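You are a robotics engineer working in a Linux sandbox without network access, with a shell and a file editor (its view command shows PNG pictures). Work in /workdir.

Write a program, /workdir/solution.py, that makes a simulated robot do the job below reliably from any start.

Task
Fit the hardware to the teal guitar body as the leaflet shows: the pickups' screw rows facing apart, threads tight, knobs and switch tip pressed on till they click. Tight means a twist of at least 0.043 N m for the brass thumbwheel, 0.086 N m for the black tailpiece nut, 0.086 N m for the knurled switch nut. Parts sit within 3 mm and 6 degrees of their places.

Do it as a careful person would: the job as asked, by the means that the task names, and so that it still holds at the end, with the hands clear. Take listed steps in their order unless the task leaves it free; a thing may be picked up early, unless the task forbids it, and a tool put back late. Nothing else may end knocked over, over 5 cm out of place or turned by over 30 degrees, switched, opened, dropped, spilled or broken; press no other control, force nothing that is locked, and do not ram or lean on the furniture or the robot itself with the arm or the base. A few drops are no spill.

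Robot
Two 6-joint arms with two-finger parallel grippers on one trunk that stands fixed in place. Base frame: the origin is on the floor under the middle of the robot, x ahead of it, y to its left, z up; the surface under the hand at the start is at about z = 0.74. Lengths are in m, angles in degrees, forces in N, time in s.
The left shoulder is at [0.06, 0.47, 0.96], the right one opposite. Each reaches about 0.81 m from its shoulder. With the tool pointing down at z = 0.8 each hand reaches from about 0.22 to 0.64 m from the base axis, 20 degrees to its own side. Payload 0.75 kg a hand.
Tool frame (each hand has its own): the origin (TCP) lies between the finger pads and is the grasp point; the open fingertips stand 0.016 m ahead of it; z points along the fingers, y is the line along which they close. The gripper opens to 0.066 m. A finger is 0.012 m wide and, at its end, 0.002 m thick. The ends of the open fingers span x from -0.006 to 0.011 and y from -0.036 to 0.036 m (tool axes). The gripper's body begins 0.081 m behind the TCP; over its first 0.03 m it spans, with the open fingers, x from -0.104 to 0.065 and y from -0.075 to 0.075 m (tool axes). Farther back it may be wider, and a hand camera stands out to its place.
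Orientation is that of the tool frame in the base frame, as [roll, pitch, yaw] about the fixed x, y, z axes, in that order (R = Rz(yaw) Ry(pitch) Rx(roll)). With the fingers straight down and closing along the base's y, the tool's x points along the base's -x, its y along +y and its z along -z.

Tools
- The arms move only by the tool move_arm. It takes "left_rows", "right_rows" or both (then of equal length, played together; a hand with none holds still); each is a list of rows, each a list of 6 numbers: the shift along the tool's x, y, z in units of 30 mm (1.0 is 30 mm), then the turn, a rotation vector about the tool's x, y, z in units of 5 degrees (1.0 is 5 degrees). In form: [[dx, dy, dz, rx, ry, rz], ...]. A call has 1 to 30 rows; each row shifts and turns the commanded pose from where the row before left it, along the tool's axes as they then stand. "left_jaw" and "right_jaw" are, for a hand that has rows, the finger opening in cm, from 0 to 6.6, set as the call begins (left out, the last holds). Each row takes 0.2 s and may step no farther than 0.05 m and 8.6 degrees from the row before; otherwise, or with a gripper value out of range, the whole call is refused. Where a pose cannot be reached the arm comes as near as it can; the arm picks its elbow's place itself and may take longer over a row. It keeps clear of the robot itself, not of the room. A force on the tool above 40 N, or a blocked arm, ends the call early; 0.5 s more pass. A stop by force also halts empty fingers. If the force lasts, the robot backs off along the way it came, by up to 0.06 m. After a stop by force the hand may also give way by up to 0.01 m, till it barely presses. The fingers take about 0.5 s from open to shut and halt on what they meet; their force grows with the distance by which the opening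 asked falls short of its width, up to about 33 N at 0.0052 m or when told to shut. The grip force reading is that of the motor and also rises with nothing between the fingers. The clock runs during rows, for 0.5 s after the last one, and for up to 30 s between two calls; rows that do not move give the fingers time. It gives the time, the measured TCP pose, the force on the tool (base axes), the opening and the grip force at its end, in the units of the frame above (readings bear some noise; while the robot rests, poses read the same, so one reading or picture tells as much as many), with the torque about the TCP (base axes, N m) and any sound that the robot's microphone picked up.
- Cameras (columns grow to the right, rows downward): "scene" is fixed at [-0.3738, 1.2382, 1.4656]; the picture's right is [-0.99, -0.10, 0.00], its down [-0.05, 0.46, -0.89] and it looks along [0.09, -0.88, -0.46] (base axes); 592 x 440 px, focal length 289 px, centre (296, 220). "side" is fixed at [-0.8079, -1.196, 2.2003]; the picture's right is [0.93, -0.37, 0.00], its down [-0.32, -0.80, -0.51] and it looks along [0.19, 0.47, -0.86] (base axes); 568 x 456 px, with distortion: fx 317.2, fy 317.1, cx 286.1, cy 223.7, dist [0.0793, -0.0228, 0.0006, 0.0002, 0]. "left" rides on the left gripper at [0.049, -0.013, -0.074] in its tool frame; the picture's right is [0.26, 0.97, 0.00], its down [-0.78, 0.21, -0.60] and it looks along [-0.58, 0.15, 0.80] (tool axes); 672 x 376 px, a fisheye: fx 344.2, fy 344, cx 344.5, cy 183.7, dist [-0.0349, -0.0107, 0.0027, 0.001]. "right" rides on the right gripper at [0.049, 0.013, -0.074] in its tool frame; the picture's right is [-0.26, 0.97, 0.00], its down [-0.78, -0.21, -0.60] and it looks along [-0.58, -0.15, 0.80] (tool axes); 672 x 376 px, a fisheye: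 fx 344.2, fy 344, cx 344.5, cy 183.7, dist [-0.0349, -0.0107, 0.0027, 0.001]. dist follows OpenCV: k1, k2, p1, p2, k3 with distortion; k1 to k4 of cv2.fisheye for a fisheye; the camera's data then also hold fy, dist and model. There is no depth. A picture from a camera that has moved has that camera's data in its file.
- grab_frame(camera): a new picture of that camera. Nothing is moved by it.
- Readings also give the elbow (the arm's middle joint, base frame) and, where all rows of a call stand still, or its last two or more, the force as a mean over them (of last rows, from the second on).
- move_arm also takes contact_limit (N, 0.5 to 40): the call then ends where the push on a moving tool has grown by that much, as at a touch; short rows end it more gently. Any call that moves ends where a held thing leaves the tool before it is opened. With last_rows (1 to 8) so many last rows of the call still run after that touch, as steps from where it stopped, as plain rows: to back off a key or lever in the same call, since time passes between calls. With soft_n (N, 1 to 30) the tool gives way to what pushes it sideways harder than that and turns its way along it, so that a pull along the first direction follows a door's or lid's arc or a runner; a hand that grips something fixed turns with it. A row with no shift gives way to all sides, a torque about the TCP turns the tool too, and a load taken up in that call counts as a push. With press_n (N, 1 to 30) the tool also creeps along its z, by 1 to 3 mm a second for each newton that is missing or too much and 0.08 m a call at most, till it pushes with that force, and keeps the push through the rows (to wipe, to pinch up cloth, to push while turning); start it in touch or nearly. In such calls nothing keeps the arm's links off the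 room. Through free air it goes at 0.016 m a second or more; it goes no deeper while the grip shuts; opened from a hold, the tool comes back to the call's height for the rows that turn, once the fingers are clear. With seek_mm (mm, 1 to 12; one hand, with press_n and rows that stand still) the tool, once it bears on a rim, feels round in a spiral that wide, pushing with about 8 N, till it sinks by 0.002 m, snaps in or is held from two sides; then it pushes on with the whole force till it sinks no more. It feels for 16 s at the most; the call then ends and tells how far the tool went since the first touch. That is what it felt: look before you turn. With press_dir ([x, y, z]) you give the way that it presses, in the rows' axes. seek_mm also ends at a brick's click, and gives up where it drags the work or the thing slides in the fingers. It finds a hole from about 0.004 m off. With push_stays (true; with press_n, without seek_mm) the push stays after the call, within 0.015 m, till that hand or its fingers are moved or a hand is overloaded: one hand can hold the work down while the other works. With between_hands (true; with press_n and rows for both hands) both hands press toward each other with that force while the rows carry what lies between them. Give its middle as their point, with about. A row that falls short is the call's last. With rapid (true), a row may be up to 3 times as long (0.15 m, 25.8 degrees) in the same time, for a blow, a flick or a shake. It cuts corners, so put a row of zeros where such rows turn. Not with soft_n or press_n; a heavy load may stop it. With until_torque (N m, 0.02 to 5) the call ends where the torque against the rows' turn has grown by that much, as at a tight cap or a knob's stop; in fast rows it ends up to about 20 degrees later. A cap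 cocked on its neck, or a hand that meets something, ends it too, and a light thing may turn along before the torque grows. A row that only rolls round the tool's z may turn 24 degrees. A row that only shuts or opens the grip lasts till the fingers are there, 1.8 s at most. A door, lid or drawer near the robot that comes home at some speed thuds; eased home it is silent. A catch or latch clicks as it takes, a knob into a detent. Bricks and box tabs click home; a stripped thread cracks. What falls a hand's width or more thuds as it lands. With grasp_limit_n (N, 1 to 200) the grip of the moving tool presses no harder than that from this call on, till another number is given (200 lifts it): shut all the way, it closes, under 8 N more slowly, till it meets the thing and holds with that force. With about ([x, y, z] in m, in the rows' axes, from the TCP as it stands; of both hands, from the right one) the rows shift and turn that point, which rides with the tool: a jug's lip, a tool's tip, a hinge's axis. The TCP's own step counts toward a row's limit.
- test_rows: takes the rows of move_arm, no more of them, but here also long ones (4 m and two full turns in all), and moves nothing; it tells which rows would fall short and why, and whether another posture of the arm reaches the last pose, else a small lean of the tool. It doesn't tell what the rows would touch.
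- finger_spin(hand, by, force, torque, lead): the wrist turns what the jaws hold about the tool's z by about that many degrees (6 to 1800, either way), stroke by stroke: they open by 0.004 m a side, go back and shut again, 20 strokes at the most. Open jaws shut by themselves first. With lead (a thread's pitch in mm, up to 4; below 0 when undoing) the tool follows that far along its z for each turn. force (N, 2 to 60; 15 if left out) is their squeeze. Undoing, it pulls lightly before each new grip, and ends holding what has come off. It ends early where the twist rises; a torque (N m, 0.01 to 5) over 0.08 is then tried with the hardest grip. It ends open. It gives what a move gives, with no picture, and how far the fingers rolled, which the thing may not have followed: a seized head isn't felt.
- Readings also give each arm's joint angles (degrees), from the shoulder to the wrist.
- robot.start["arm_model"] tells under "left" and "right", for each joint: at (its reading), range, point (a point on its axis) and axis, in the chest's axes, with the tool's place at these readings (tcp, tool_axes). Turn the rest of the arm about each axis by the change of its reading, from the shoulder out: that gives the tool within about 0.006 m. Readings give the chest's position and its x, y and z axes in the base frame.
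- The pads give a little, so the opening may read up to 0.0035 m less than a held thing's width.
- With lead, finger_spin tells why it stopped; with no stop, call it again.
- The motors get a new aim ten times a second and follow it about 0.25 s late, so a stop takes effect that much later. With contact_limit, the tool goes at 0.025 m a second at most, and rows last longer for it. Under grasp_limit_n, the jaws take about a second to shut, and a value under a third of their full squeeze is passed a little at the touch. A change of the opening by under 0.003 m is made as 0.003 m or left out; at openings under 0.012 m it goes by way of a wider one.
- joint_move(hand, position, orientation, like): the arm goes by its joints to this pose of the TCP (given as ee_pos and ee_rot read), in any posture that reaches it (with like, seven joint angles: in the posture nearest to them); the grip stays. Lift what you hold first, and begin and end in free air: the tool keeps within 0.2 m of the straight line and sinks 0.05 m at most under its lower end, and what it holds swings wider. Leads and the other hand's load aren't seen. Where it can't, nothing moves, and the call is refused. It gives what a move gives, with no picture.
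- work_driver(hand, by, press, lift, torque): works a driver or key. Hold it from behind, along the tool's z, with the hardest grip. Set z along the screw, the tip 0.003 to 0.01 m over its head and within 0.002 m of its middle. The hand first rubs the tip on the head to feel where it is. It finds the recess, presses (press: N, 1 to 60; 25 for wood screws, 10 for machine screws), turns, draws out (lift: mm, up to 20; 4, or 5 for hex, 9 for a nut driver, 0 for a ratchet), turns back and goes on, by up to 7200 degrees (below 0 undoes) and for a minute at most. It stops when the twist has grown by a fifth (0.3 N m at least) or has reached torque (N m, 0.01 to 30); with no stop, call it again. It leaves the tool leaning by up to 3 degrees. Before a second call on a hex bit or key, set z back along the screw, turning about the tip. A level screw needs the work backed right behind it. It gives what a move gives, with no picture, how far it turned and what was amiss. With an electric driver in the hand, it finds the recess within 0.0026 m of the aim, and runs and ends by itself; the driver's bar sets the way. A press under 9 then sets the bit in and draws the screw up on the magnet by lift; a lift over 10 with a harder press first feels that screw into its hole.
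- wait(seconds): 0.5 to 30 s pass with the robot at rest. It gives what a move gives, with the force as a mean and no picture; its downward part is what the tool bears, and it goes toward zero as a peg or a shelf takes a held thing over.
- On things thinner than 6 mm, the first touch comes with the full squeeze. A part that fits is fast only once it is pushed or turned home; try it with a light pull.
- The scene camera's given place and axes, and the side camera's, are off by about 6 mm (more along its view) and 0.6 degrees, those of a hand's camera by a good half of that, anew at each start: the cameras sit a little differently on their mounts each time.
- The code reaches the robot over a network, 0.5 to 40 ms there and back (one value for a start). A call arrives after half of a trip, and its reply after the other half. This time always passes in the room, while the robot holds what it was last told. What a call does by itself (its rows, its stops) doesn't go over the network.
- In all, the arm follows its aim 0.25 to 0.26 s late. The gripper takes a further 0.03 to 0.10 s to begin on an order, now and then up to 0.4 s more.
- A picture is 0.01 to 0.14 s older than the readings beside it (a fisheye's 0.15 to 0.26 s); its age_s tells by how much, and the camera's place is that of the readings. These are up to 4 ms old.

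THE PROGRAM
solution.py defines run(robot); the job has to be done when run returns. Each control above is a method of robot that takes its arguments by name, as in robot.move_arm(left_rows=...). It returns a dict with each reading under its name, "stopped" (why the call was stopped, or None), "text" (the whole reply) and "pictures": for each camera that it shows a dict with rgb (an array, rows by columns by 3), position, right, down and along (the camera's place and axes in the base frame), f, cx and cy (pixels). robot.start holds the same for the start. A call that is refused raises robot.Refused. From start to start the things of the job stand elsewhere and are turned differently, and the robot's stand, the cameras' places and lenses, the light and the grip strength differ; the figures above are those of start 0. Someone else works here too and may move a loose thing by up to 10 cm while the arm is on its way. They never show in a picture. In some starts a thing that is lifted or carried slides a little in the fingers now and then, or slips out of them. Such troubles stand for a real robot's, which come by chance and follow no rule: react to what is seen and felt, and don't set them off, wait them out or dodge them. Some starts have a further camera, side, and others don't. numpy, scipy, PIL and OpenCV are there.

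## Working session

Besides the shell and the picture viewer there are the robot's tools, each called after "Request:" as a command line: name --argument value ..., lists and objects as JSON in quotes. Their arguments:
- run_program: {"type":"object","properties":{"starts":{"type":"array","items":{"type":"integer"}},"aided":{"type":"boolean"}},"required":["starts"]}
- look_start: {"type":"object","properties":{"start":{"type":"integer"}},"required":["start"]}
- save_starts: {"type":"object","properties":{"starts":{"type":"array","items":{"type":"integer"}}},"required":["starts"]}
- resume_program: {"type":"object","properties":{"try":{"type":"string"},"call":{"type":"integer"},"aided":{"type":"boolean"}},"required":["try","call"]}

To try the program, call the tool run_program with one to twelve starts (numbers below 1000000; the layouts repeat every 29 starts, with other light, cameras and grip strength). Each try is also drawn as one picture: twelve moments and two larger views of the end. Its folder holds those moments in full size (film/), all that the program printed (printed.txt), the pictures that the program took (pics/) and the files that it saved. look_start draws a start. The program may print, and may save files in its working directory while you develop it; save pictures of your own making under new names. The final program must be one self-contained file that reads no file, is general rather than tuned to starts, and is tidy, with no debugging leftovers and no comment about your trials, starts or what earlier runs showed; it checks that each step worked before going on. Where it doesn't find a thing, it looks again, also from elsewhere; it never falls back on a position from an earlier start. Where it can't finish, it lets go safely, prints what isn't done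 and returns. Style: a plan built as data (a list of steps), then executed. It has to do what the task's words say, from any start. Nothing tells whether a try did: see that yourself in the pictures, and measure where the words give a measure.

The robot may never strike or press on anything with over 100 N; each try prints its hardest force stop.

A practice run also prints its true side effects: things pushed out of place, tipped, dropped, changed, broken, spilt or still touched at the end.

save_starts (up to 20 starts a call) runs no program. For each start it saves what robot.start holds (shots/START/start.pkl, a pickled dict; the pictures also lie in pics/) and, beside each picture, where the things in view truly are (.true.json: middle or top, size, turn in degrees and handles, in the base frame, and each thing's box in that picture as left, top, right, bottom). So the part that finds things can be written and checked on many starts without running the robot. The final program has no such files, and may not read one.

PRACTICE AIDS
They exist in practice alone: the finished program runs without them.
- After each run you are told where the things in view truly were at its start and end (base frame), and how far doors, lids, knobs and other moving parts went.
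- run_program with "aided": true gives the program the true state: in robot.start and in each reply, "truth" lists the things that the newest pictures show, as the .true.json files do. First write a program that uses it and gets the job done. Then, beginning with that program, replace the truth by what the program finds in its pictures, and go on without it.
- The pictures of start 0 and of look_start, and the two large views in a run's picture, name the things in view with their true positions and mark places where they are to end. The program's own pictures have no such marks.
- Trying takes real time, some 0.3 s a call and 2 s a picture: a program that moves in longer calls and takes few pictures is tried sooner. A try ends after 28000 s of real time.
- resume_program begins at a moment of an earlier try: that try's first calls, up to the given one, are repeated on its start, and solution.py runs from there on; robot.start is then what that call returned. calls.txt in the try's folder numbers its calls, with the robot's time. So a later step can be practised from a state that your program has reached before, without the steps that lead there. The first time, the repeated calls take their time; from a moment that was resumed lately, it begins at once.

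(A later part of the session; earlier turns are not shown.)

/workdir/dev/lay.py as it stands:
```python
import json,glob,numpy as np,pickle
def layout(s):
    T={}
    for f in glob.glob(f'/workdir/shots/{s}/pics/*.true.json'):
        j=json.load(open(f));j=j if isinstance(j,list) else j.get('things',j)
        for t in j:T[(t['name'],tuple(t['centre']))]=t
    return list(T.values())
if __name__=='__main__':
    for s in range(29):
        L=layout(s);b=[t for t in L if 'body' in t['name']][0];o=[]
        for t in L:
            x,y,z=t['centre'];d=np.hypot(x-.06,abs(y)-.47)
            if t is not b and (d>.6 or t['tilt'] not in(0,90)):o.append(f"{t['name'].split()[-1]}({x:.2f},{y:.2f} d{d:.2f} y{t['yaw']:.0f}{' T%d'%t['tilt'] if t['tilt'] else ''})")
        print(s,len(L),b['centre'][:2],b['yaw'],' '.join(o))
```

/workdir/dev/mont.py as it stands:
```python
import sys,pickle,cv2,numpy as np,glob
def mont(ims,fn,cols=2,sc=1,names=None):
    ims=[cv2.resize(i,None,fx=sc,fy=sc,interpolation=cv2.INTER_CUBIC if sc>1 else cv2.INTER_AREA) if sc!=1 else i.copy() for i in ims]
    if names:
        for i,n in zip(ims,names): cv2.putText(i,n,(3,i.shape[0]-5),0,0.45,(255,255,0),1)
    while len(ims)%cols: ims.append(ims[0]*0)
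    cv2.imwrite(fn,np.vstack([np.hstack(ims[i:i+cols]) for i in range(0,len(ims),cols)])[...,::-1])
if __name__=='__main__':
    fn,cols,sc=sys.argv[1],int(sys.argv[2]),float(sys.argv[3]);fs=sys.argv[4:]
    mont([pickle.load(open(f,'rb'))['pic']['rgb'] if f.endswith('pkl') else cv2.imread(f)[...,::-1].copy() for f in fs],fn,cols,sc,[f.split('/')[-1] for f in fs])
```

```bash
cd /workdir && cat dev/src/j_fit.py; cat dev/x7.py dev/hooks.py dev/go.sh dev/mk.sh dev/S.sh
```

```text
# ---------------------------------------------------------------- fitting

def seated(found, place, allowance=0.0):
    """Whether a part seen at one pose sits at another, or by no more than an allowance above it."""
    x, y, z, _, _, angle = offset(place, found)
    return np.hypot(x, y) < 2.2 and z < 2.5 + allowance and tilt(found) < 4 and abs(angle) < 4


class Fitter(Handler):
    """Carries out the steps of the plan."""

    def insert(self, arm, thing, place, step):
        """Lowers a held part into its place as far as it slides; where it lands on a rim, feels about and then looks again."""
        deep = max(step.entry - 4, step.floor)
        for attempt in range(3):
            seen = self.hover(arm, thing, place, step.entry + 14, step.host)
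            if not seen or arm.solve(self.holding_at(thing, place, step.entry))[1] > REACH + 6:
                raise Trouble(f"the {thing.kind.name} lies badly in the fingers")
            arm.move(self.holding_at(thing, place, step.entry + 6), step=6)
            arm.settle(self.holding_at(thing, place, step.entry + 2), across=0.4, height=1.0, tries=6)
            log('    over', offset(self.body @ place, arm.tool @ thing.held), state(arm))  # dev
            arm.settle(self.holding_at(thing, place, deep), across=1.5, height=1.0)
            log('    in', offset(self.body @ place, arm.tool @ thing.held), state(arm))  # dev
            self.check_grip(arm, thing)
            if self.height(arm, thing, place) > (step.entry + deep) / 2:
                self.look(arm)  # dev
                if not arm.send([arm.aim] * 2, press_n=4, seek_mm=2 + attempt, press_dir=(-arm.tool[2, :3]).tolist()):
                    arm.anchor()
                log('    seek', offset(self.body @ place, arm.tool @ thing.held), state(arm))  # dev
                arm.bear(0, 2)
                self.check_grip(arm, thing)
            if self.height(arm, thing, place) < step.entry - 1:
                arm.settle(self.holding_at(thing, place, step.floor - 0.5), across=2.5, height=1.0, tries=3)
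                log('    down', offset(self.body @ place, arm.tool @ thing.held), state(arm))  # dev
                arm.anchor()
                self.check_grip(arm, thing)
            if self.entered(arm, thing, place, step):
                return
        raise Trouble(f"the {thing.kind.name} would not go into its place")

    def entered(self, arm, thing, place, step):
        """Whether a held part has gone in. A nut goes in too little to tell, so it is turned onto its thread and given a light pull."""
        if apart(arm.tool @ thing.held, self.body @ place) > 3.5:
            return False
        if step.torque and step.entry - step.floor < 4:
            axis = shift(*(arm.tool @ thing.held)[:3, 3])
            tools = np.array([raised(axis @ turn(z=-angle), -1.5) @ inverse(axis) @ arm.tool for angle in range(7, 141, 7)])
            tools = tools[np.isfinite(arm.effort(tools, 0)).cumprod() > 0]
            tools = tools[:next(CATCH)]  # dev
            if len(tools) >= 0:
                arm.follow([arm.solve(tool)[0] for tool in tools], free=False)
                level = arm.tool[2, 3]
                log('    turned', 7 * len(tools), offset(self.body @ place, arm.tool @ thing.held), state(arm))  # dev
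                arm.bear(-4, 4)
                log('    pulled', offset(self.body @ place, arm.tool @ thing.held), state(arm))  # dev
                self.check_grip(arm, thing)
                if arm.tool[2, 3] > level + 4:
                    return False
                arm.bear(0, 2)
                thing.turned = 7.0 * len(tools) + 1
                return True
        return self.height(arm, thing, place) < step.floor + min(4, (step.entry - step.floor) * 0.6)

    def over(self, arm, thing):
        """The most upright pose in which the tool reaches around a round part."""
        heading = bearing(thing.pose[:3, 3] - arm.shoulder) - bearing(thing.pose[:2, 0])
        leaning = np.array([thing.pose @ pinch(thing.kind, heading, lean, axial=True) for lean in range(0, 41, 2)])
        return leaning[np.isfinite(arm.effort(leaning)).argmax()]

    def stance(self, arm, thing, rise):
        """Where the hand stands to turn a part, and between which angles its last joint can then roll."""
        kind, relief, tool = thing.kind, self.relief(thing), raised(self.over(arm, thing), rise)
        angles = np.arange(-156, 157, 3) * -arm.side
        tools = np.array([tool @ turn(z=arm.side * (angle - arm.solve(tool)[0][5])) for angle in angles])
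        room = np.minimum(*(relief.clearance(tools @ shift(x=-3), kind.width + spare, thing.pose[2, 3] + 1) for spare in (0, 8)))
        runs = ndimage.label(ndimage.binary_erosion(room > 0, iterations=2, border_value=1) & (abs(tools[:, 2, 1]) < 0.14))[0]
        if not runs.any():
            raise Hopeless(f"there is no room to turn the {kind.name}")
        run = np.flatnonzero(runs == np.bincount(runs)[1:].argmax() + 1)
        centre = shift(*-3 * tools[run, :3, 0].mean(0)) @ tools[run[len(run) // 2]]
        return centre, angles[run[-1]], angles[run[0]]

    def strokes(self, arm, thing, step, rise):
        """Turns a part stroke by stroke, gripping it by rise over its deepest grip; yields how far each got and whether it met the twist."""
        kind, leeway = thing.kind, min(6 - rise, 2.4)
        centre, start, end = self.stance(arm, thing, rise)
        sweep = abs(end - start)
        log('    strokes', start, end, 'lean %.0f' % (180 - tilt(centre)), 'rise', rise, 'leeway %.1f' % leeway)  # dev
        above = centre @ shift(z=kind.grip + rise - kind.height - step.floor * max(1 - thing.turned / step.thread, 0) - 4)
        arm.move(above, jaw=kind.width + 9)
        arm.settle(above, across=1.2, height=3, tries=2)
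        arm.settle(centre, across=1.0, height=leeway - 0.4)
        arm.roll(start, 0, until_torque=0.3)
        for _ in range(90):
            arm.settle(centre, across=2, height=leeway, tries=5)
            if np.linalg.norm(arm.miss(centre)) > 4.5:
                raise Trouble(f"the fingers did not get around the {kind.name}")
            before, slow = arm.joints[5], thing.turned + sweep > 0.8 * step.thread
            stopped = arm.roll(end, 4, min(sweep / 8, 8) if slow else 20, jaw=0, until_torque=1.25 * step.torque, free=False)
            stroke, tight = abs(arm.joints[5] - before), bool(stopped) and "torque" in stopped
            thing.turned += stroke * self.gripping(arm, kind)
            log('    stroke', round(thing.turned), 'T' * tight, -arm.miss(centre), arm.torques()[5].round(2), state(arm))  # dev
            yield stroke / min(sweep, 55), tight
            arm.roll(start, 2, jaw=kind.width + 8, until_torque=0.3)
        raise Trouble(f"the {kind.name} does not turn")

    def screw(self, arm, thing, step):
        """Runs a part down its thread with a high grip, then tightens it with a deep one till the twist has risen in three strokes running."""
        kind, firm = thing.kind, 0
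        if thing.turned < 0.7 * step.thread:
            for _, tight in self.strokes(arm, thing, step, step.high_grip):
                if tight or thing.turned > 0.8 * step.thread or not self.gripping(arm, kind):
                    break
            arm.set_jaw(kind.width + 8, 3)
            self.back_off(arm, thing, step.floor * max(1 - thing.turned / step.thread, 0))
        for share, tight in self.strokes(arm, thing, step, 0):
            firm = (firm + 1 if share < 0.72 else 1) if tight else 0
            if not self.gripping(arm, kind) or thing.turned > 1.7 * step.thread and not firm:
                thing.turned, thing.spins = 0.0, self.gripping(arm, kind)
                raise Trouble(f"the {kind.name} is not on its thread")
            if firm == 3:
                break
        arm.set_jaw(kind.width + 8, 3)
        self.back_off(arm, thing)

    def press(self, arm):
        """Pushes down harder and harder until something clicks; tells whether it did."""
        heard = arm.clicks
        for force in (9, 12, 14, 16, 18, 20):
            arm.bear(force, 3)
            log('    press', force, apply(inverse(self.body), arm.tool[:3, 3]), state(arm))  # dev
            if arm.clicks > heard or arm.push > 31:
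                break
        arm.bear(0)
        return arm.clicks > heard

    def thumb(self, arm, thing, step):
        """Presses on the top of a part with shut fingers until it clicks."""
        axes = self.over(arm, thing)[:3, :3]
        lowest = 3.5 - 3.5 * np.clip(axes[2, 0] / 0.15, -1, 1)
        tool = pose(apply(thing.pose, [0, 0, thing.kind.height]), axes) @ shift(-lowest, 0, -FINGERTIP)
        arm.travel(raised(tool, 16), jaw=0, rest=2)
        arm.settle(raised(tool, step.floor + 3), across=0.8, height=1.0)
        arm.settle(tool, across=2, height=1.0, tries=2)
        thing.clicked = self.press(arm)
        arm.move(raised(arm.tool, 10), step=5)
        if not thing.clicked:
            raise Trouble(f"the {thing.kind.name} did not click")

    def examine(self, arm, thing, step):
        """Looks at a part's place from one side and then from another; yields the views so far."""
        point, views = thing.pose[:3, 3], []
        tools = [tool for tool in (vantage(arm, point, 135, heading) for heading in (0, 70, -70)) if tool is not None]
        close = np.linalg.norm(arm.tool[:3, 3] - point) < 60
        first = arm.within_reach(arm.tool @ shift(x=15, z=-45)) if close else tools[0]
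        for tool in (first, min(tools, key=lambda tool: tool[:3, 0] @ first[:3, 0])):
            arm.travel(tool, jaw=OPEN, rest=1)
            picture, body = self.look(arm), self.body
            self.locate_body(picture, thing.pose[:3, 3], step.host)
            for earlier, _, _ in views:
                earlier.camera = self.body @ inverse(body) @ earlier.camera
            views.append((*self.view_of(picture, thing), thing.kind.edges))
            yield views

    def review(self, arm, thing, step):
        """Checks that a part lies in its place; where the pictures are not clear, a felt twist or a click is proof enough."""
        kind = thing.kind
        for views in self.examine(arm, thing, step):
            found = fit(views, thing.pose, (1, 1, 3, 2, 2, 1.5) if kind.period else (1, 1, 3, 1, 1, 0.1), (12, 8, 5, 3, 2))
            note('released', views[-1][0], kind, thing.pose, found)  # dev
            if found.quality > 0.45 and seated(found.pose, thing.pose):
                x, y, _, _, _, angle = offset(thing.pose, found.pose)
                if kind in (RING, PANEL):
                    thing.pose = thing.pose @ shift(x, y) @ turn(z=angle)
                return
        if thing.turned < 0.9 * step.thread and (found.quality > 0.6 or not (step.torque or thing.clicked)):
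            thing.turned = 0.0
            raise Trouble(f"the {kind.name} does not sit in its place")

    def relocate(self, thing, step):
        """Looks where a part is after a mishap: in or on its place, or anywhere else."""
        kind, seat = thing.kind, self.seat_of(step)
        if apart(thing.pose, self.body @ seat) < 20 and not kind.righted:
            last = inverse(self.body) @ thing.pose
            place = nearest_alike(kind, seat, last)
            thing.pose, thing.aboard = self.body @ place, True
            arm = self.nearer_arm(thing.pose[:3, 3])
            self.take_turn(arm)
            if thing.turned:
                next(self.examine(arm, thing, step))
                thing.started = True
                return thing
            *_, views = self.examine(arm, thing, step)
            guesses = [raised(place, height) for height in (0, step.floor, step.entry)] + [last]
            guesses += [raised(place, step.entry / 2) @ turn(x=angle) for angle in (-12, 12) if kind.period]
            fits = [fit(views, self.body @ guess, (3, 3, 4, 6, 6, 4 if kind.period else 0.1), (16, 12, 8, 5, 3, 2)) for guess in guesses]
            found = max(fits, key=lambda each: each.matched)
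            note('relocated', views[-1][0], kind, thing.pose, found)  # dev
            if found.quality > 0.5:
                if step.torque:
                    thing.started = apart(found.pose, thing.pose) < 5.5 and not thing.spins
                else:
                    thing.started = seated(found.pose, thing.pose, step.floor if step.push and not thing.clicked else 0)
                if not thing.started:
                    thing.pose, thing.clicked, thing.spins = found.pose, False, False
                return thing
        self.things.remove(thing)
        likely = [thing.pose] if thing.source is None else [thing.pose, self.body @ thing.source]
        return self.find(step.kind, likely)

    def seat_of(self, step):
        if step.host is None:
            return step.seat
        return inverse(self.body) @ next(thing for thing in self.things if thing.kind is step.host and thing.fitted).pose @ step.seat

    def fit_part(self, thing, step):
        if not thing.started:
            arm, place = self.bring(thing, self.seat_of(step), step)
            self.insert(arm, thing, place, step)
            self.let_go(arm, thing, place)
            self.back_off(arm, thing, step.floor)
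        if step.torque:
            self.screw(self.busy, thing, step)
        if step.push and not thing.clicked:
            self.thumb(self.busy, thing, step)
        if step.torque or not thing.started:
            self.review(self.busy, thing, step)
        thing.fitted = True

    def carry_out(self, step):
        """Fits the next part, starting over where something goes wrong."""
        thing = self.loose(step.kind)
        for attempt in range(10):
            try:
                if thing not in self.things:
                    thing = self.find(step.kind)
                elif attempt:
                    thing = self.relocate(thing, step)
                return self.fit_part(thing, step)
            except Trouble as trouble:
                print(f"{step.title}: {trouble}")
                log('TROUBLE', trouble, state(self.busy))  # dev
                self.free_hand(thing)
        raise Hopeless(f"the {step.kind.name} could not be fitted")
import traceback
def drop(s,step,lean,axis):
    """Takes a part, tilts it and lets it fall; then looks at it from several sides."""
    thing=s.loose(step.kind);k=thing.kind
    leg=best_leg(s.arms,s.relief(thing),k,thing.pose,lambda arm:alike(k,raised(thing.pose,60),arm))
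    arm=leg.arm;s.take_turn(arm)
    seen=nearest_alike(k,s.inspect(arm,thing,leg.start@leg.approach),leg.start);s.pick(thing,leg,seen)
    spot=min(s.vacant(thing) or [seen[:3,3]],key=lambda p:np.linalg.norm(p-[400,-330*arm.side,740])) if k.radius<20 else seen[:3,3]
    here=arm.tool;best=None
    for a in (lean,lean-8,lean-16):
      for h in range(0,360,30):
        for sg in (1,-1):
            t=tool_pose(spot*[1,1,0]+[0,0,TABLE+75],h)@(turn(y=sg*a) if axis=='y' else turn(x=sg*a));e=arm.effort(t)
            if np.isfinite(e) and (best is None or e<best[0]):best=(e,t)
      if best:break
    arm.travel(best[1],s.hang(thing),rest=1);arm.set_jaw(OPEN,6);thing.pose,thing.held=arm.tool@thing.held,None
    log('  dropped',k.name,state(arm))
    for hd,d in((0,230),(60,230),(-60,230),(0,140),(90,140),(-90,140)):
        T=[t for t in LAST[0].get('truth') or [] if t['name'].endswith(k.name.split()[-1]) and t['centre'][2]<.775]
        p=min((np.array(t['centre'])*1000 for t in T),key=lambda c:np.linalg.norm(c[:2]-thing.pose[:2,3])) if T and d<200 else thing.pose[:3,3]
        t=vantage(s.nearer_arm(p),np.r_[p[:2],TABLE],d,hd)
        if t is not None:
            a=s.nearer_arm(p);s.take_turn(a);a.travel(t,jaw=OPEN,rest=1);pic=s.look(a)
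            log('   pic',pic.n,[(t['centre'],t['tilt'],t['yaw']) for t in LAST[0].get('truth') or [] if t['name'].endswith(k.name.split()[-1]) and t['tilt']>8])
    s.things.remove(thing)
    T=[t for t in LAST[0].get('truth') or [] if t['name'].endswith(k.name.split()[-1])]
    if T:
        c=min((np.array(t['centre'])*1000 for t in T),key=lambda c:np.linalg.norm(c[:2]-p[:2]))
        s.things.append(Thing(RAIL if k.radius>20 else SWITCH_NUT,shift(c[0],c[1],TABLE),fitted=True))
def run(robot):
    global CATCH
    s=Fitter(Counted(robot),[x.kind for x in PLAN]);n=int(os.getcwd().split('start')[-1])
    todo=TODO.get(n,range(len(PLAN)))
    if RESUME:restore(s,'/workdir/runs/'+RESUME);s.arms[0].anchor();s.arms[1].anchor();log('== saved stock')
    else:s.calibrate();s.take_stock();save(s,'stock')
    fails=[]
    for i in todo:
        if isinstance(i,tuple):
            log('DROP',i)
            try:drop(s,PLAN[i[0]],*i[1:])
            except Exception as e:
                log('FAILED',i,traceback.format_exc())
                try:s.free_hand()
                except Exception:pass
                for t in s.things:t.held=None
            continue
        st=PLAN[i];log('STEP',i,st.title,'t%.0f'%s.busy.reply['t'])
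        CATCH=itertools.chain([(0,3),(1,6),(2,10)][(n+i)%3] if EXPERIMENT else (),itertools.repeat(20))
        try:
            s.carry_out(st)
        except Exception as e:
            log('FAILED',i,e if isinstance(e,(Trouble,Hopeless)) else traceback.format_exc());fails.append(i)
            try:s.free_hand()
            except Exception:pass
            for t in s.things:t.held=None
            if len(fails)>2:break
        log('  truth',truth_of(s,st.kind.name.split()[-1]));save(s,i)
    for a in s.arms:a.park()
    log('END fails',fails,'t%.0f'%LAST[0].get('t',0))


import pickle,time,os
np.set_printoptions(precision=2,suppress=True,linewidth=200)
TRUTH={};COUNT=[0];LOG=open('log.txt','w',buffering=1);CALLS=[0];LAST=[None]
def key(k): return k.name if not k.righted else key(k.righted[0])+'L'
def log(*a): print(*a,file=LOG)
CATCH=itertools.repeat(20)
class Counted:
    def __init__(s,robot): s.r=robot;s.start=robot.start;s.Refused=robot.Refused;LAST[0]=robot.start
    def __getattr__(s,n):
        def f(**k):
            CALLS[0]+=1;r=getattr(s.r,n)(**k);LAST[0]=r
            x=[l for l in r.get('text','').split('\n') if l.strip() and not l.startswith(('t:','left_','right_','chest ','left joints','right joints','stops so far'))]
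            if x and n!='grab_frame':log('        #%d >>'%CALLS[0],' | '.join(x)[:260])
            for t in r.get('truth') or []:TRUTH[t['name'],tuple(t['centre'])]=t
            return r
        return f
def keep(p,tag=''):
    COUNT[0]+=1;arm=p.arm;g=LAST[0];p.n=COUNT[0]
    pickle.dump(dict(pic=g['pictures'][arm.name],truth=g.get('truth'),hand=arm.name,read={k:v for k,v in arm.reply.items() if k not in('pictures','truth')},zero=arm.zero,base=arm.base,mount=arm.mount,tint=arm.tint),open(f'{COUNT[0]:03d}{arm.name[0]}.pkl','wb'))
def state(a):
    r=a.reply;x=''
    return 't%.0f #%d gap %.1f ff %.0f F %s %s'%(r['t'],CALLS[0],a.gap,r[a.name+'_finger_force'],np.round(r[a.name+'_contact_force']),' '.join(x).replace('\n','; ')[:200])
def note(tag,p,kind,T,f,axes=None):
    e=offset(T,f.pose)
    if axes is not None:R=axes[:3,:3].T@T[:3,:3];e=np.r_[R@e[:3],R@e[3:]]
    log('    %s p%d'%(tag,p.n),kind.name,e.round(1),'%d/%d'%(f.matched,f.seen))
    pickle.dump((key(kind),f.pose,p.arm.base.copy()),open(f'{p.n:03d}_{tag[:3]}.fit','wb'))
def truth_of(shop,word):
    T=LAST[0].get('truth') or [];b=[t for t in T if 'body' in t['name']]
    B=shift(b[0]['centre'][0]*1000,b[0]['centre'][1]*1000,TOP)@turn(z=b[0]['yaw']) if b else shop.body
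    return [(apply(inverse(B),np.array(t['centre'])*1000).round().tolist(),[round(z*1000-TOP) for z in t['foot_top_z']],t['yaw'],t['tilt']) for t in T if t['name'].endswith(word) and t['centre'][2]>.77]
KINDS_={key(k):k for k in [*globals().copy().values(),*sum(ATTITUDES.values(),[])] if isinstance(k,Kind)}
def save(shop,name):
    pickle.dump(dict(spots=shop.spots,body=shop.body,calls=CALLS[0],count=COUNT[0],arms=[{k:getattr(a,k) for k in('zero','base','mount','tint','aim','sense')} for a in shop.arms],
        things=[{**t.__dict__,'kind':key(t.kind)} for t in shop.things]),open(f'state_{name}.pk','wb'));log('== saved',name,'call',CALLS[0])
def restore(shop,f):
    d=pickle.load(open(f,'rb'));shop.body=d['body'];shop.spots=d.get('spots',[]);CALLS[0]=d['calls'];COUNT[0]=d['count']
    for a,v in zip(shop.arms,d['arms']):a.__dict__.update(v)
    shop.things=[Thing(**{**t,'kind':KINDS_[t['kind']]}) for t in d['things']]
TRACE=open('trace.txt','w',buffering=1);_send=Arm.send
def traced(self,aims,jaw=None,free=True,**o):
    a0=self.aim;r=_send(self,aims,jaw,free,**o)
    print('#%d'%CALLS[0],self.name[0],len(aims),jaw,{k:v for k,v in o.items() if k!='press_dir'},'from',a0,'to',aims[-1] if len(aims) else '','q',self.joints,'felt',self.felt_aim(),'new',self.aim,'xyz',self.tool[:3,3],'F',np.round(self.reply[self.name+'_contact_force']),file=TRACE)
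    return r
Arm.send=traced
#!/bin/bash
# go.sh TODO-dict [resume-file] [experiment]
cd /workdir; echo "TODO=$1;RESUME='$2';EXPERIMENT='$3'" > /tmp/cfg.py; dev/mk.sh dev/hooks.py /tmp/cfg.py dev/x7.py
#!/bin/bash
cd /workdir; cat dev/src/*.py "$@" > solution.py; python3 -c "import ast;ast.parse(open('solution.py').read())"
#!/bin/bash
# S.sh run step [drop-pattern]
awk -v s="$2" '/^STEP/{on=($2==s)} on' /workdir/runs/$1/log.txt | sed -E 's/(left|right) joints allow[^]]*\]( \| )?//;s/stops so far[^|]*(\| )?//' | grep -v '>> *$' | grep -v "${3:-      steer}" | sed 's/  */ /g;s/\[ /[/g;s/ \]/]/g;s/; the commanded.*//' | cut -c1-170
```

```bash
cd /workdir && ls runs | tail -30; dev/S.sh 025_start77 17 | head -90; cat dev/v.py dev/q1.py
```

```text
020_start1
020_start2
020_start3
020_start4
020_start5
021_start0
022_start1
023_start0
023_start14
023_start18
023_start2
023_start3
023_start7
024_start29
024_start32
024_start34
024_start36
024_start43
024_start47
024_start48
024_start55
025_start58
025_start60
025_start61
025_start62
025_start64
025_start65
025_start69
025_start77
025_start84
STEP 17 switch plate t727
 inspect p56 switch plate [-0.3 1.4 2.4 0.1 -0.1 0.] 88/103
 slide [24.22 -0.13 -0.31 0.2 -1.66 0.81] t741 #419 gap 12.5 ff 0 F [-16. -1. 2.] 
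 #421 >> stopped in row 2 (right hand): the force on the tool passed its limit at 40 N (the readings are from after the stop)
 slide [21.45 0.14 -1.64 0.18 -0.35 0.74] t744 #422 gap 12.5 ff 0 F [6. -0. 1.] 
 #423 >> stopped in row 3 (right hand): the force on the tool passed its limit at 40 N (the readings are from after the stop)
 slide [21.19 0.16 0.03 0.19 1.07 1.] t747 #424 gap 12.5 ff 0 F [13. 2. 1.] 
 #425 >> stopped in row 4 (right hand): the force on the tool passed its limit at 40 N (the readings are from after the stop)
 slide [21.21 0.28 2. 0.28 2.69 1.13] t749 #426 gap 12.5 ff 0 F [12. 1. -0.] 
 #427 >> stopped in row 5 (right hand): the force on the tool passed its limit at 40 N (the readings are from after the stop)
 slide [20.94 0.25 2.18 0.37 4.11 1.16] t752 #428 gap 12.5 ff 0 F [16. 0. 2.] 
 inspect p57 switch plate [-8.6 0.4 7. -0.3 16.8 -2.1] 80/85
 leg right last cost 4.1 lean 4 t756 #431 gap 65.5 ff 0 F [5. 0. 5.] 
 inspect p58 switch plate [-1.5 0.4 1.5 0.1 0. 0.] 103/103
 at [-0.35 -0.45 -0.56 0.13 0.28 0.05] t766 #436 gap 49.5 ff 0 F [22. 3. -5.] 
 shut [-1.35 0.24 2.2 0.11 0.51 -0.08] t769 #438 gap 32.8 ff 26 F [25. 3. -1.] 
 in hand p59 switch plate [0.6 -0.1 -2.4 0.1 -5.2 0.] 73/85
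 body [-0.02 -0.03 1.04 0.01 -0.05 0.07] 41 41
 in hand p60 switch plate [0.8 -0.1 -2.4 0.1 -4.6 0.] 80/85
 over [0.5 -0.73 13.52 0.25 0.53 -0.08] t782 #448 gap 32.8 ff 26 F [-15. -12. 1.] 
 in [1.56 -1.37 9.75 -0.3 0.18 0.5] t786 #452 gap 32.8 ff 26 F [12. 13. 7.] 
 #454 >> the right tool went since the first touch: [-0.0007, -0.0023, -0.0034]
 seek [-0.77 -1.94 6.06 -0.08 -0.44 1.79] t804 #455 gap 32.8 ff 26 F [3. 12. 12.] 
 body [0.18 0.02 0.57 -0.01 -0.03 -0.03] 59 59
 in hand p62 switch plate [0.7 -0.1 -2.8 0.1 -9.5 0.] 71/85
 over [-0.23 0.42 12.71 0.24 0.31 0.61] t816 #465 gap 32.8 ff 26 F [-12. -10. 3.] 
 in [-0.35 -0.65 6.87 -0.1 -0. 0.43] t819 #468 gap 32.8 ff 26 F [3. 2. 3.] 
 down [0.43 -1.25 5.86 -0.61 0.05 0.01] t822 #471 gap 32.8 ff 26 F [-14. -12. 12.] 
 body [0.04 0.67 0.06 -0.02 -0.02 -0.07] 55 55
 in hand p63 switch plate [0.8 -0. -3. 0. -8.3 0.] 67/85
 over [-0.19 0.36 11.86 0.25 -0.15 -0.19] t834 #481 gap 32.8 ff 26 F [-15. -12. 2.] 
 in [0.17 -0.28 6.4 0.34 -0.06 -0.15] t835 #482 gap 32.8 ff 25 F [-18. -12. 5.] 
 down [0.45 -0.97 6.21 -0.49 -0.18 -0.42] t836 #484 gap 32.8 ff 26 F [1. 5. 16.] 
TROUBLE the switch plate would not go into its place t838 #485 gap 32.8 ff 26 F [-1. 4. 16.] 
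 in hand p64 switch plate [0.6 0.1 -2.7 0.1 -8.5 0.] 60/85
 put [0.71 0.15 0.78 -0.25 -0.26 0.05] t849 #492 gap 32.8 ff 26 F [-14. -0. 4.] 
 body [0. 0. 0. 0. 0. 0.] 0 0
 spot switch plate 0.66 0.01
 inspect p66 switch plate [-0.4 0.2 0.4 -0.1 -0.2 -0.] 95/103
 slide [22.88 -0.03 0.99 0.31 -1.81 0.28] t872 #507 gap 12.1 ff 0 F [-22. -2. 2.] 
 #509 >> stopped in row 2 (right hand): the force on the tool passed its limit at 40 N (the readings are from after the stop)
 slide [22.21 0.04 2.74 0.3 -0.1 0.41] t875 #510 gap 12.1 ff 0 F [14. 0. -1.] 
 #511 >> stopped in row 3 (right hand): the force on the tool passed its limit at 40 N (the readings are from after the stop)
 slide [21.67 0.11 3. 0.39 1.52 0.43] t878 #512 gap 11.7 ff 0 F [19. 2. 3.] 
 #513 >> stopped in row 4 (right hand): the force on the tool passed its limit at 40 N (the readings are from after the stop)
 slide [21.59 0.04 3.36 0.46 3.23 0.44] t880 #514 gap 11.7 ff 0 F [19. 2. 2.] 
 #515 >> stopped in row 5 (right hand): the force on the tool passed its limit at 40 N (the readings are from after the stop)
 slide [21.53 -0.05 4.12 0.54 4.95 0.43] t883 #516 gap 11.7 ff 0 F [14. 1. 3.] 
 inspect p67 switch plate [-9.2 -0.2 5.1 -0.6 17.1 -2.1] 77/83
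 leg right last cost 4.2 lean 4 t886 #519 gap 65.5 ff 0 F [-2. 1. 4.] 
 inspect p68 switch plate [0.1 0.4 0.6 0.1 0.1 0.] 102/103
 at [-0.85 -0.17 0.3 -0.13 -0.09 -0.23] t899 #526 gap 49.5 ff 0 F [-4. 0. -2.] 
 shut [-0.49 0.5 2.72 0.01 0.38 0.17] t902 #528 gap 32.8 ff 26 F [26. 4. -0.] 
 in hand p69 switch plate [0.3 -0.1 -1. 0.1 -3.6 0.] 77/85
 body [-0.26 -0.18 -0.08 -0.02 -0.01 0.07] 53 54
 in hand p70 switch plate [0.6 -0. -1.1 0.1 -2.7 0.] 79/85
 over [-0.85 0.79 11.12 -0.02 -0.05 -0.41] t914 #538 gap 32.8 ff 26 F [9. 8. 1.] 
 in [0.18 -0.76 6.02 -0.03 -0.13 -0.49] t916 #540 gap 32.8 ff 26 F [-13. -9. 3.] 
 down [0.32 -0.96 4.41 -0.54 -0. -0.57] t919 #543 gap 32.8 ff 27 F [-10. -8. 10.] 
 body [-0.39 -0.09 0.34 -0.03 -0.02 -0.11] 113 113
 released p71 switch plate [0.5 -0.2 1.3 0.2 0. 0.] 84/103
 truth [([147.0, 95.0, 1.0], [0, 2], -64.0, 0)]
== saved 17 call 548
from lib import *
import os
key=lambda k:k.name if not k.righted else key(k.righted[0])+'L'
KINDS_={key(k):k for k in [*globals().copy().values(),*sum(ATTITUDES.values(),[])] if isinstance(k,Kind)}
# v.py cols scale run n n n ; scale>=2 crops around the fitted thing
ims=[];names=[];sc=float(sys.argv[2])
for a in sys.argv[3:]:
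    if not a.isdigit():run='runs/'+a;continue
    f=glob.glob('%s/%03d[lr].pkl'%(run,int(a)))[0];p=getpic(f);E=None;X=apply(p.tool,[0,0,12])
    for g in glob.glob('%s/%03d_*.fit'%(run,int(a))):
        n,T,p.arm.base=load(g);p.place();E=np.vstack([e for l,e in KINDS_[n].edges(T,p)])[::2];X=apply(T,[0,0,KINDS_[n].height/2])
    if sc>=1.5:im=crop(p,X,int(180/sc),sc,E)
    else:im=dots(p,E,im=p.d['pic']['rgb'].copy()) if E is not None else p.d['pic']['rgb'].copy()
    ims.append(im);names.append(run[5:]+'/'+a)
mont(ims,'pics/a.png',int(sys.argv[1]),sc if sc<1.5 else 1,names)
from lib import *
from lay import layout
for s in range(29):
    st=load(f'/workdir/shots/{s}/start.pkl');arms=[Arm(Fake(st),n) for n in('left','right')]
    L=layout(s);b=[t for t in L if 'body' in t['name']][0]
    B=shift(b['centre'][0]*1000,b['centre'][1]*1000,TOP)@turn(z=b['yaw']);o=[]
    for kind,seat in ((SWITCH_NUT,SWITCH@shift(z=6)),(CAP_NUT,STUDS[0]@shift(z=14)),(CAP_NUT,STUDS[1]@shift(z=14)),(WHEEL,POSTS[0]@shift(z=5)),(WHEEL,POSTS[1]@shift(z=5))):
        P=B@seat;r=[]
        for arm in arms:
            h=bearing(P[:3,3]-arm.shoulder)-bearing(P[:2,0])
            le=np.array([P@pinch(kind,h,l,axial=True) for l in range(0,41,2)]);f=np.isfinite(arm.effort(le))
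            r.append((2*f.argmax() if f.any() else 99,arm.name[0],int(np.hypot(*(P[:3,3]-arm.shoulder)[:2]))))
        o.append('%2d%s%d'%min(r))
    print(s,b['centre'][:2],b['yaw'],*o)
print(b)
```

```bash
cd /workdir && python3 dev/v.py 2 1 025_start77 56 57 66 67; python3 dev/q1.py | cut -c1-150
```

```text
0 [0.447, 0.027] -90.0  2r593  0l543  0l481  0l572  0l520
1 [0.447, 0.077] -90.0 10r623  0l514  0l448  0l540  0l484
2 [0.447, -0.023] -90.0  0r565  0l575  0l517  6l607  0l558
3 [0.447, 0.027] -90.0  2r593  0l543  0l481  0l572  0l520
4 [0.447, 0.027] -90.0  2r593  0l543  0l481  0l572  0l520
5 [0.447, 0.027] -90.0  2r593  0l543  0l481  0l572  0l520
6 [0.447, 0.027] -90.0  2r593  0l543  0l481  0l572  0l520
7 [0.497, 0.077] -90.0 20r663  0l556  0l487  0l580  0l521
8 [0.447, 0.027] -90.0  2r593  0l543  0l481  0l572  0l520
9 [0.447, 0.027] -90.0  2r593  0l543  0l481  0l572  0l520
10 [0.447, 0.027] -90.0  2r593  0l543  0l481  0l572  0l520
11 [0.497, 0.077] -90.0 20r663  0l556  0l487  0l580  0l521
12 [0.499, -0.014] -89.0  8r617  6l607  0l546 14l637  0l585
13 [0.447, -0.073] -90.0  0r540  6l610  0l555 10r621  0r574
14 [0.426, 0.048] -98.0  0r564  0l529  0l459  0l552  0l492
15 [0.444, -0.023] -91.0  0r559  0l575  0l516  6l606  0l556
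16 [0.447, 0.077] -90.0 10r623  0l514  0l448  0l540  0l484
17 [0.447, 0.077] -90.0 10r623  0l514  0l448  0l540  0l484
18 [0.453, 0.029] -90.0  4r599  0l547  0l484  0l575  0l522
19 [0.497, -0.023] -90.0  6r608  8l613  0l552 14l643  0l590
20 [0.447, 0.027] -90.0  2r593  0l543  0l481  0l572  0l520
21 [0.447, 0.027] -90.0  2r593  0l543  0l481  0l572  0l520
22 [0.447, 0.027] -90.0  2r593  0l543  0l481  0l572  0l520
23 [0.497, -0.023] -90.0  6r608  8l613  0l552 14l643  0l590
24 [0.447, 0.027] -90.0  2r593  0l543  0l481  0l572  0l520
25 [0.445, -0.01] -90.0  0r570  0l565  0l506  2l596  0l546
26 [0.447, 0.127] -90.0 18r656  0l488  0l418  0l510  0l451
27 [0.497, -0.023] -90.0  6r608  8l613  0l552 14l643  0l590
28 [0.447, 0.027] -90.0  2r593  0l543  0l481  0l572  0l520
{'name': 'teal guitar body', 'centre': [0.447, 0.027, 0.776], 'size': [0.415, 0.322, 0.066], 'yaw': -90.0, 'tilt': 0, 'foot_top_z': [0.743, 0.809], 'b
```

View /workdir/pics/a.png

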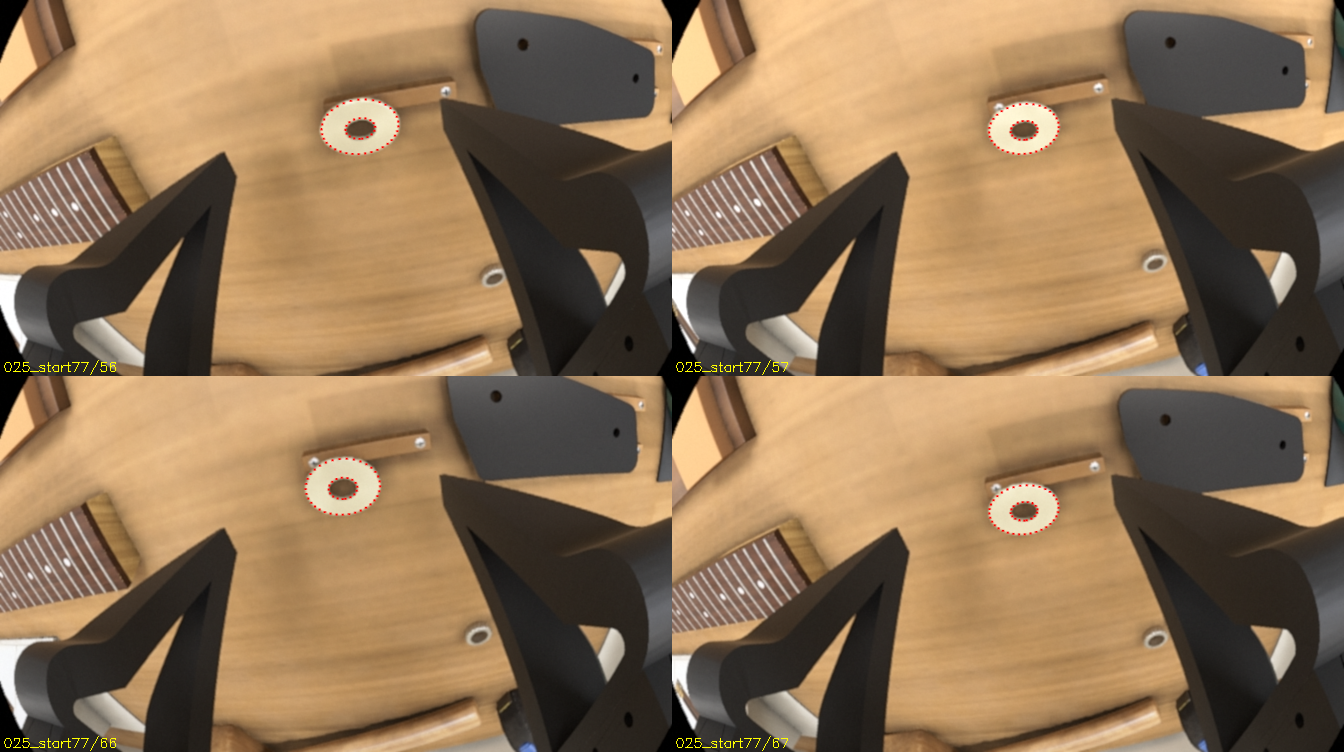

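```bash
cd /workdir && cat dev/lay.py dev/lib.py; cd dev; python3 - <<'E'
import sys
from lib import *
from lay import layout
for s in range(29):
    L=layout(s)
    print(s,[(t['centre'],t['tilt'],t['foot_top_z']) for t in L if 'plate' in t['name']])
E
cd ..; grep -c slide runs/02[345]*/log.txt
```

```text
import json,glob,numpy as np,pickle
def layout(s):
    T={}
    for f in glob.glob(f'/workdir/shots/{s}/pics/*.true.json'):
        j=json.load(open(f));j=j if isinstance(j,list) else j.get('things',j)
        for t in j:T[(t['name'],tuple(t['centre']))]=t
    return list(T.values())
if __name__=='__main__':
    for s in range(29):
        L=layout(s);b=[t for t in L if 'body' in t['name']][0];o=[]
        for t in L:
            x,y,z=t['centre'];d=np.hypot(x-.06,abs(y)-.47)
            if t is not b and (d>.6 or t['tilt'] not in(0,90)):o.append(f"{t['name'].split()[-1]}({x:.2f},{y:.2f} d{d:.2f} y{t['yaw']:.0f}{' T%d'%t['tilt'] if t['tilt'] else ''})")
        print(s,len(L),b['centre'][:2],b['yaw'],' '.join(o))
import glob,pickle,sys
sys.path.insert(0,'/workdir/dev')
from mont import mont
log=lambda *a:None
exec(compile(''.join(open(f).read() for f in sorted(glob.glob('/workdir/dev/src/*.py'))),'/workdir/solution.py','exec'))
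np.set_printoptions(precision=2,suppress=True,linewidth=200)
def load(f): return pickle.load(open(f,'rb'))
class Fake:
    def __init__(s,start): s.start=start
def dots(pic,edges,sc=1,im=None,col=(255,0,0),hid=False):
    if im is None:
        im=np.clip(pic.rgb,0,255).astype(np.uint8)
        if hid: im[pic.hidden>0,2]=140
        if sc!=1: im=cv2.resize(im,None,fx=sc,fy=sc,interpolation=cv2.INTER_CUBIC)
    for p in pic.project(edges[:,:3]):
        if np.all(abs(p)<2000):cv2.circle(im,tuple(np.round(((p+.5)*sc-.5)*16).astype(int)),8,col,-1,cv2.LINE_AA,4)
    return im
def getpic(f,cal=None):
    d=load(f);arm=Arm(Fake(d['read']),d['hand'])
    arm.zero,arm.base,arm.mount=cal['arms'][d['hand']] if cal else (d['zero'],d['base'],d['mount'])
    arm.tint=d.get('tint',arm.tint);p=Picture(arm,d['pic']);p.d=d;p.f=f;return p
def crop(p,X,half,sc,edges=None,gamma=1):
    c=p.project(np.array(X,float));x,y=np.round(c).astype(int)-half;M=np.array([[sc,0,-x*sc+(sc-1)/2],[0,sc,-y*sc+(sc-1)/2]],float)
    im=cv2.warpAffine(((p.d['pic']['rgb']/255.)**gamma*255).astype(np.uint8),M,(int(2*half*sc),int(2*half*sc)),flags=cv2.INTER_CUBIC)
    if edges is not None:
        for q in p.project(edges[:,:3])@M[:,:2].T+M[:,2]:
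            if abs(q).max()<3000:cv2.circle(im,tuple(np.round(q*16).astype(int)),10,(255,0,0),-1,cv2.LINE_AA,4)
    return im
0 [([0.46, -0.433, 0.741], 0, [0.74, 0.742])]
1 [([0.447, -0.276, 0.741], 0, [0.74, 0.742])]
2 [([0.47, -0.479, 0.741], 0, [0.74, 0.742])]
3 [([0.527, -0.369, 0.741], 0, [0.74, 0.742])]
4 [([0.648, -0.359, 0.741], 0, [0.74, 0.742])]
5 [([0.7, -0.273, 0.741], 0, [0.74, 0.742])]
6 [([0.688, -0.311, 0.741], 0, [0.74, 0.742])]
7 [([0.525, -0.327, 0.741], 0, [0.74, 0.742])]
8 [([0.696, -0.342, 0.741], 0, [0.74, 0.742])]
9 [([0.634, -0.394, 0.741], 0, [0.74, 0.742])]
10 [([0.476, -0.286, 0.741], 0, [0.74, 0.742])]
11 [([0.629, -0.351, 0.749], 0, [0.748, 0.75])]
12 [([0.684, -0.426, 0.741], 0, [0.74, 0.742])]
13 [([0.642, -0.438, 0.741], 0, [0.74, 0.742])]
14 [([0.685, -0.345, 0.741], 0, [0.74, 0.742])]
15 [([0.535, -0.436, 0.741], 0, [0.74, 0.742])]
16 [([0.63, -0.351, 0.741], 0, [0.74, 0.742])]
17 [([0.64, -0.361, 0.741], 0, [0.74, 0.742])]
18 [([0.581, -0.396, 0.748], 26, [0.739, 0.757])]
19 [([0.636, -0.447, 0.747], 20, [0.738, 0.756])]
20 [([0.561, -0.386, 0.746], 17, [0.738, 0.754])]
21 [([0.572, -0.389, 0.749], 0, [0.748, 0.75])]
22 [([0.647, -0.279, 0.741], 0, [0.74, 0.742])]
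23 [([0.679, -0.448, 0.741], 0, [0.74, 0.742])]
24 [([0.468, -0.401, 0.741], 0, [0.74, 0.742])]
25 [([0.711, -0.332, 0.741], 0, [0.74, 0.742])]
26 [([0.541, -0.314, 0.741], 0, [0.74, 0.742])]
27 [([0.563, -0.463, 0.741], 0, [0.74, 0.742])]
28 [([0.523, -0.437, 0.741], 0, [0.74, 0.742])]
runs/023_start0/log.txt:0
runs/023_start14/log.txt:0
runs/023_start18/log.txt:0
runs/023_start2/log.txt:0
runs/023_start3/log.txt:0
runs/023_start7/log.txt:0
runs/024_start29/log.txt:0
runs/024_start32/log.txt:0
runs/024_start34/log.txt:0
runs/024_start36/log.txt:0
runs/024_start43/log.txt:0
runs/024_start47/log.txt:0
runs/024_start48/log.txt:0
runs/024_start55/log.txt:0
runs/025_start58/log.txt:0
runs/025_start60/log.txt:0
runs/025_start61/log.txt:0
runs/025_start62/log.txt:0
runs/025_start64/log.txt:0
runs/025_start65/log.txt:0
runs/025_start69/log.txt:0
runs/025_start77/log.txt:10
runs/025_start84/log.txt:0
```

```bash
cd /workdir && for r in 023_start18 024_start47 024_start48; do echo == $r; dev/S.sh $r 17 | head -50; done
```

```text
== 023_start18
STEP 17 switch plate t0
 leg right last cost 1.4 lean 11 t101 #73 gap 66.1 ff 0 F [11. 2. -2.] 
 inspect p36 switch plate [0.1 0.1 0.6 -0. -0. -0.] 96/103
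 at [-0.16 -0.04 -0.01 0.07 -0.21 -0.17] t143 #78 gap 50.0 ff 0 F [8. 0. 2.] 
 around p37 switch plate [-0.5 -0.3 -0.3 0.2 -0.1 -0.] 75/103
 shut [-0.8 -7.26 -0.94 0.55 -0.29 0.29] t146 #81 gap 1.4 ff 24 F [19. -2. 5.] 
TROUBLE the switch plate is not in the fingers t146 #81 gap 1.4 ff 24 F [19. -2. 5.] 
 body [0. 0. 0. 0. 0. 0.] 0 0
 spot switch plate 0.14
 body [0. 0. 0. 0. 0. 0.] 0 0
 spot switch plate 0.14 0.04
 body [0.59 0.6 0.44 0.02 0.03 0.06] 151 155
 body [0.76 0.08 0.2 0.02 -0.08 -0.03] 110 114
 body [-1.62 -0.44 -0.23 -0.08 0.04 -0.09] 184 184
 body [0.78 -0.95 -0.25 -0.1 0.06 0.18] 167 173
 spot switch plate 0.36 0.18 0.18 0.17 0.14B 0.05B
 spot switch plate 0.07B 0.06 0.06 0.05B 0.04B 0.04
 spot switch plate 0.09 0.09B 0.07B 0.07B 0.06B 0.06
 spot switch plate 0.17B 0.16B 0.11B 0.09B 0.07B 0.07
FAILED 17 a switch plate is nowhere to be seen
 truth []
== saved 17 call 206
== 024_start47
== 024_start48
```

```bash
cd /workdir && for r in 024_start47 024_start48 025_start77; do grep -E "^STEP|FAILED|END" runs/$r/log.txt | tail -5; done; python3 dev/v.py 2 1 023_start18 36 37 38 39; grep -n "#41[6-9]\|#42[0-9]" runs/025_start77/trace.txt | cut -c1-330
```

```text
STEP 13 knob 2 t0
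STEP 14 knob 3 t0
STEP 15 knob 4 t0
FAILED 15 the knob could not be fitted
END fails [6, 9, 15] t2438
STEP 11 control panel t0
FAILED 11 a control panel is nowhere to be seen
STEP 12 knob 1 t1841
FAILED 12 Traceback (most recent call last):
END fails [9, 11, 12] t1845
STEP 9 tailpiece nut 2 t515
STEP 17 switch plate t727
STEP 18 switch nut t924
STEP 19 switch tip t1161
END fails [] t1283
345:#416 r 4 None {} from [ 3.59 48.29 63.31 -3.49 64.2   3.91] to [ 3.77 50.39 66.72 -3.69 58.72  4.48] q [ 3.68 51.3  66.89 -3.79 59.06  4.71] felt [ 3.78 50.46 67.07 -3.83 58.74  4.72] new [ 3.81 50.4  66.97 -3.73 58.8   4.53] xyz [ 601.81 -446.94  762.96] F [9. 0. 2.]
346:#417 r 2 None {} from [ 3.81 50.4  66.97 -3.73 58.8   4.53] to [ 3.83 51.32 64.79 -3.69 60.06  4.45] q [ 3.69 51.43 66.05 -3.78 59.62  4.64] felt [ 3.89 51.05 65.15 -3.84 59.93  4.63] new [ 3.84 51.05 65.19 -3.73 59.86  4.47] xyz [ 604.28 -446.62  765.47] F [-21.  -2.   2.]
347:#418 r 2 None {} from [ 3.84 51.05 65.19 -3.73 59.86  4.47] to [ 3.62 52.59 62.19 -3.66 61.31  4.13] q [ 3.68 53.18 62.96 -3.76 60.92  4.64] felt [ 3.71 53.02 62.17 -3.8  61.21  4.6 ] new [ 3.63 52.74 62.17 -3.7  61.16  4.46] xyz [ 611.67 -446.31  763.51] F [-21.  -1.   3.]
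348:#419 r 2 None {} from [ 3.63 52.74 62.17 -3.7  61.16  4.46] to [ 3.69 52.52 61.72 -3.68 61.82  4.47] q [ 3.69 53.22 62.4  -3.75 61.59  4.64] felt [ 3.65 52.64 61.71 -3.76 61.88  4.65] new [ 3.69 52.54 61.68 -3.71 61.83  4.49] xyz [ 612.35 -446.45  765.61] F [-16.  -1.   2.]
349:#420 r 2 None {} from [ 3.69 52.54 61.68 -3.71 61.83  4.49] to [ 3.66 53.95 59.41 -3.68 62.69  4.4 ] q [ 3.68 54.28 60.08 -3.7  63.6   4.51] felt [ 3.62 55.95 59.34 -3.69 63.75  4.45] new [ 3.65 54.19 59.34 -3.68 63.51  4.4 ] xyz [ 615.13 -446.12  767.  ] F [-34.  -2.  10.]
350:#422 r 2 None {} from [ 3.65 54.19 59.34 -3.68 63.51  4.4 ] to [ 3.55 54.73 57.9  -3.65 64.39  4.23] q [ 3.69 54.77 59.09 -3.72 64.75  4.59] felt [ 3.68 53.64 59.06 -3.79 64.42  4.55] new [ 3.68 53.64 59.06 -3.79 64.42  4.55] xyz [ 615.11 -446.11  766.94] F [ 6. -0.  1.]
351:#424 r 3 None {} from [ 3.68 53.64 59.06 -3.79 64.42  4.55] to [ 3.51 56.29 54.77 -3.73 66.05  4.26] q [ 3.68 56.13 56.59 -3.7  67.2   4.8 ] felt [ 3.68 54.75 56.68 -3.75 66.87  4.78] new [ 3.68 54.75 56.68 -3.75 66.87  4.78] xyz [ 615.37 -446.07  765.27] F [13.  2.  1.]
352:#426 r 4 None {} from [ 3.68 54.75 56.68 -3.75 66.87  4.78] to [ 3.47 59.11 48.95 -3.66 70.21  4.35] q [ 3.7  57.8  53.71 -3.72 70.08  4.94] felt [ 3.7  56.74 53.91 -3.78 69.79  4.89] new [ 3.7  56.74 53.91 -3.78 69.79  4.89] xyz [ 615.34 -445.96  763.3 ] F [12.  1. -0.]
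353:#428 r 7 None {} from [ 3.7  56.74 53.91 -3.78 69.79  4.89] to [ 3.46 63.61 39.96 -3.64 76.82  4.17] q [ 3.7  59.27 50.84 -3.74 72.88  4.96] felt [ 3.71 58.19 51.03 -3.78 72.54  4.95] new [ 3.71 58.19 51.03 -3.78 72.54  4.95] xyz [ 615.61 -445.98  763.12] F [16.  0.  2.]
354:#429 r 3 None {} from [ 3.71 58.19 51.03 -3.78 72.54  4.95] to [ 3.71 54.77 49.92 -3.97 74.66  5.21] q [ 3.7  57.25 50.24 -3.99 74.92  5.23] felt [ 3.7  53.96 49.42 -4.06 75.27  5.22] new [ 3.71 54.41 49.67 -3.99 74.9   5.21] xyz [ 618.45 -446.53  786.34] F [ 1.  0. -7.]
```

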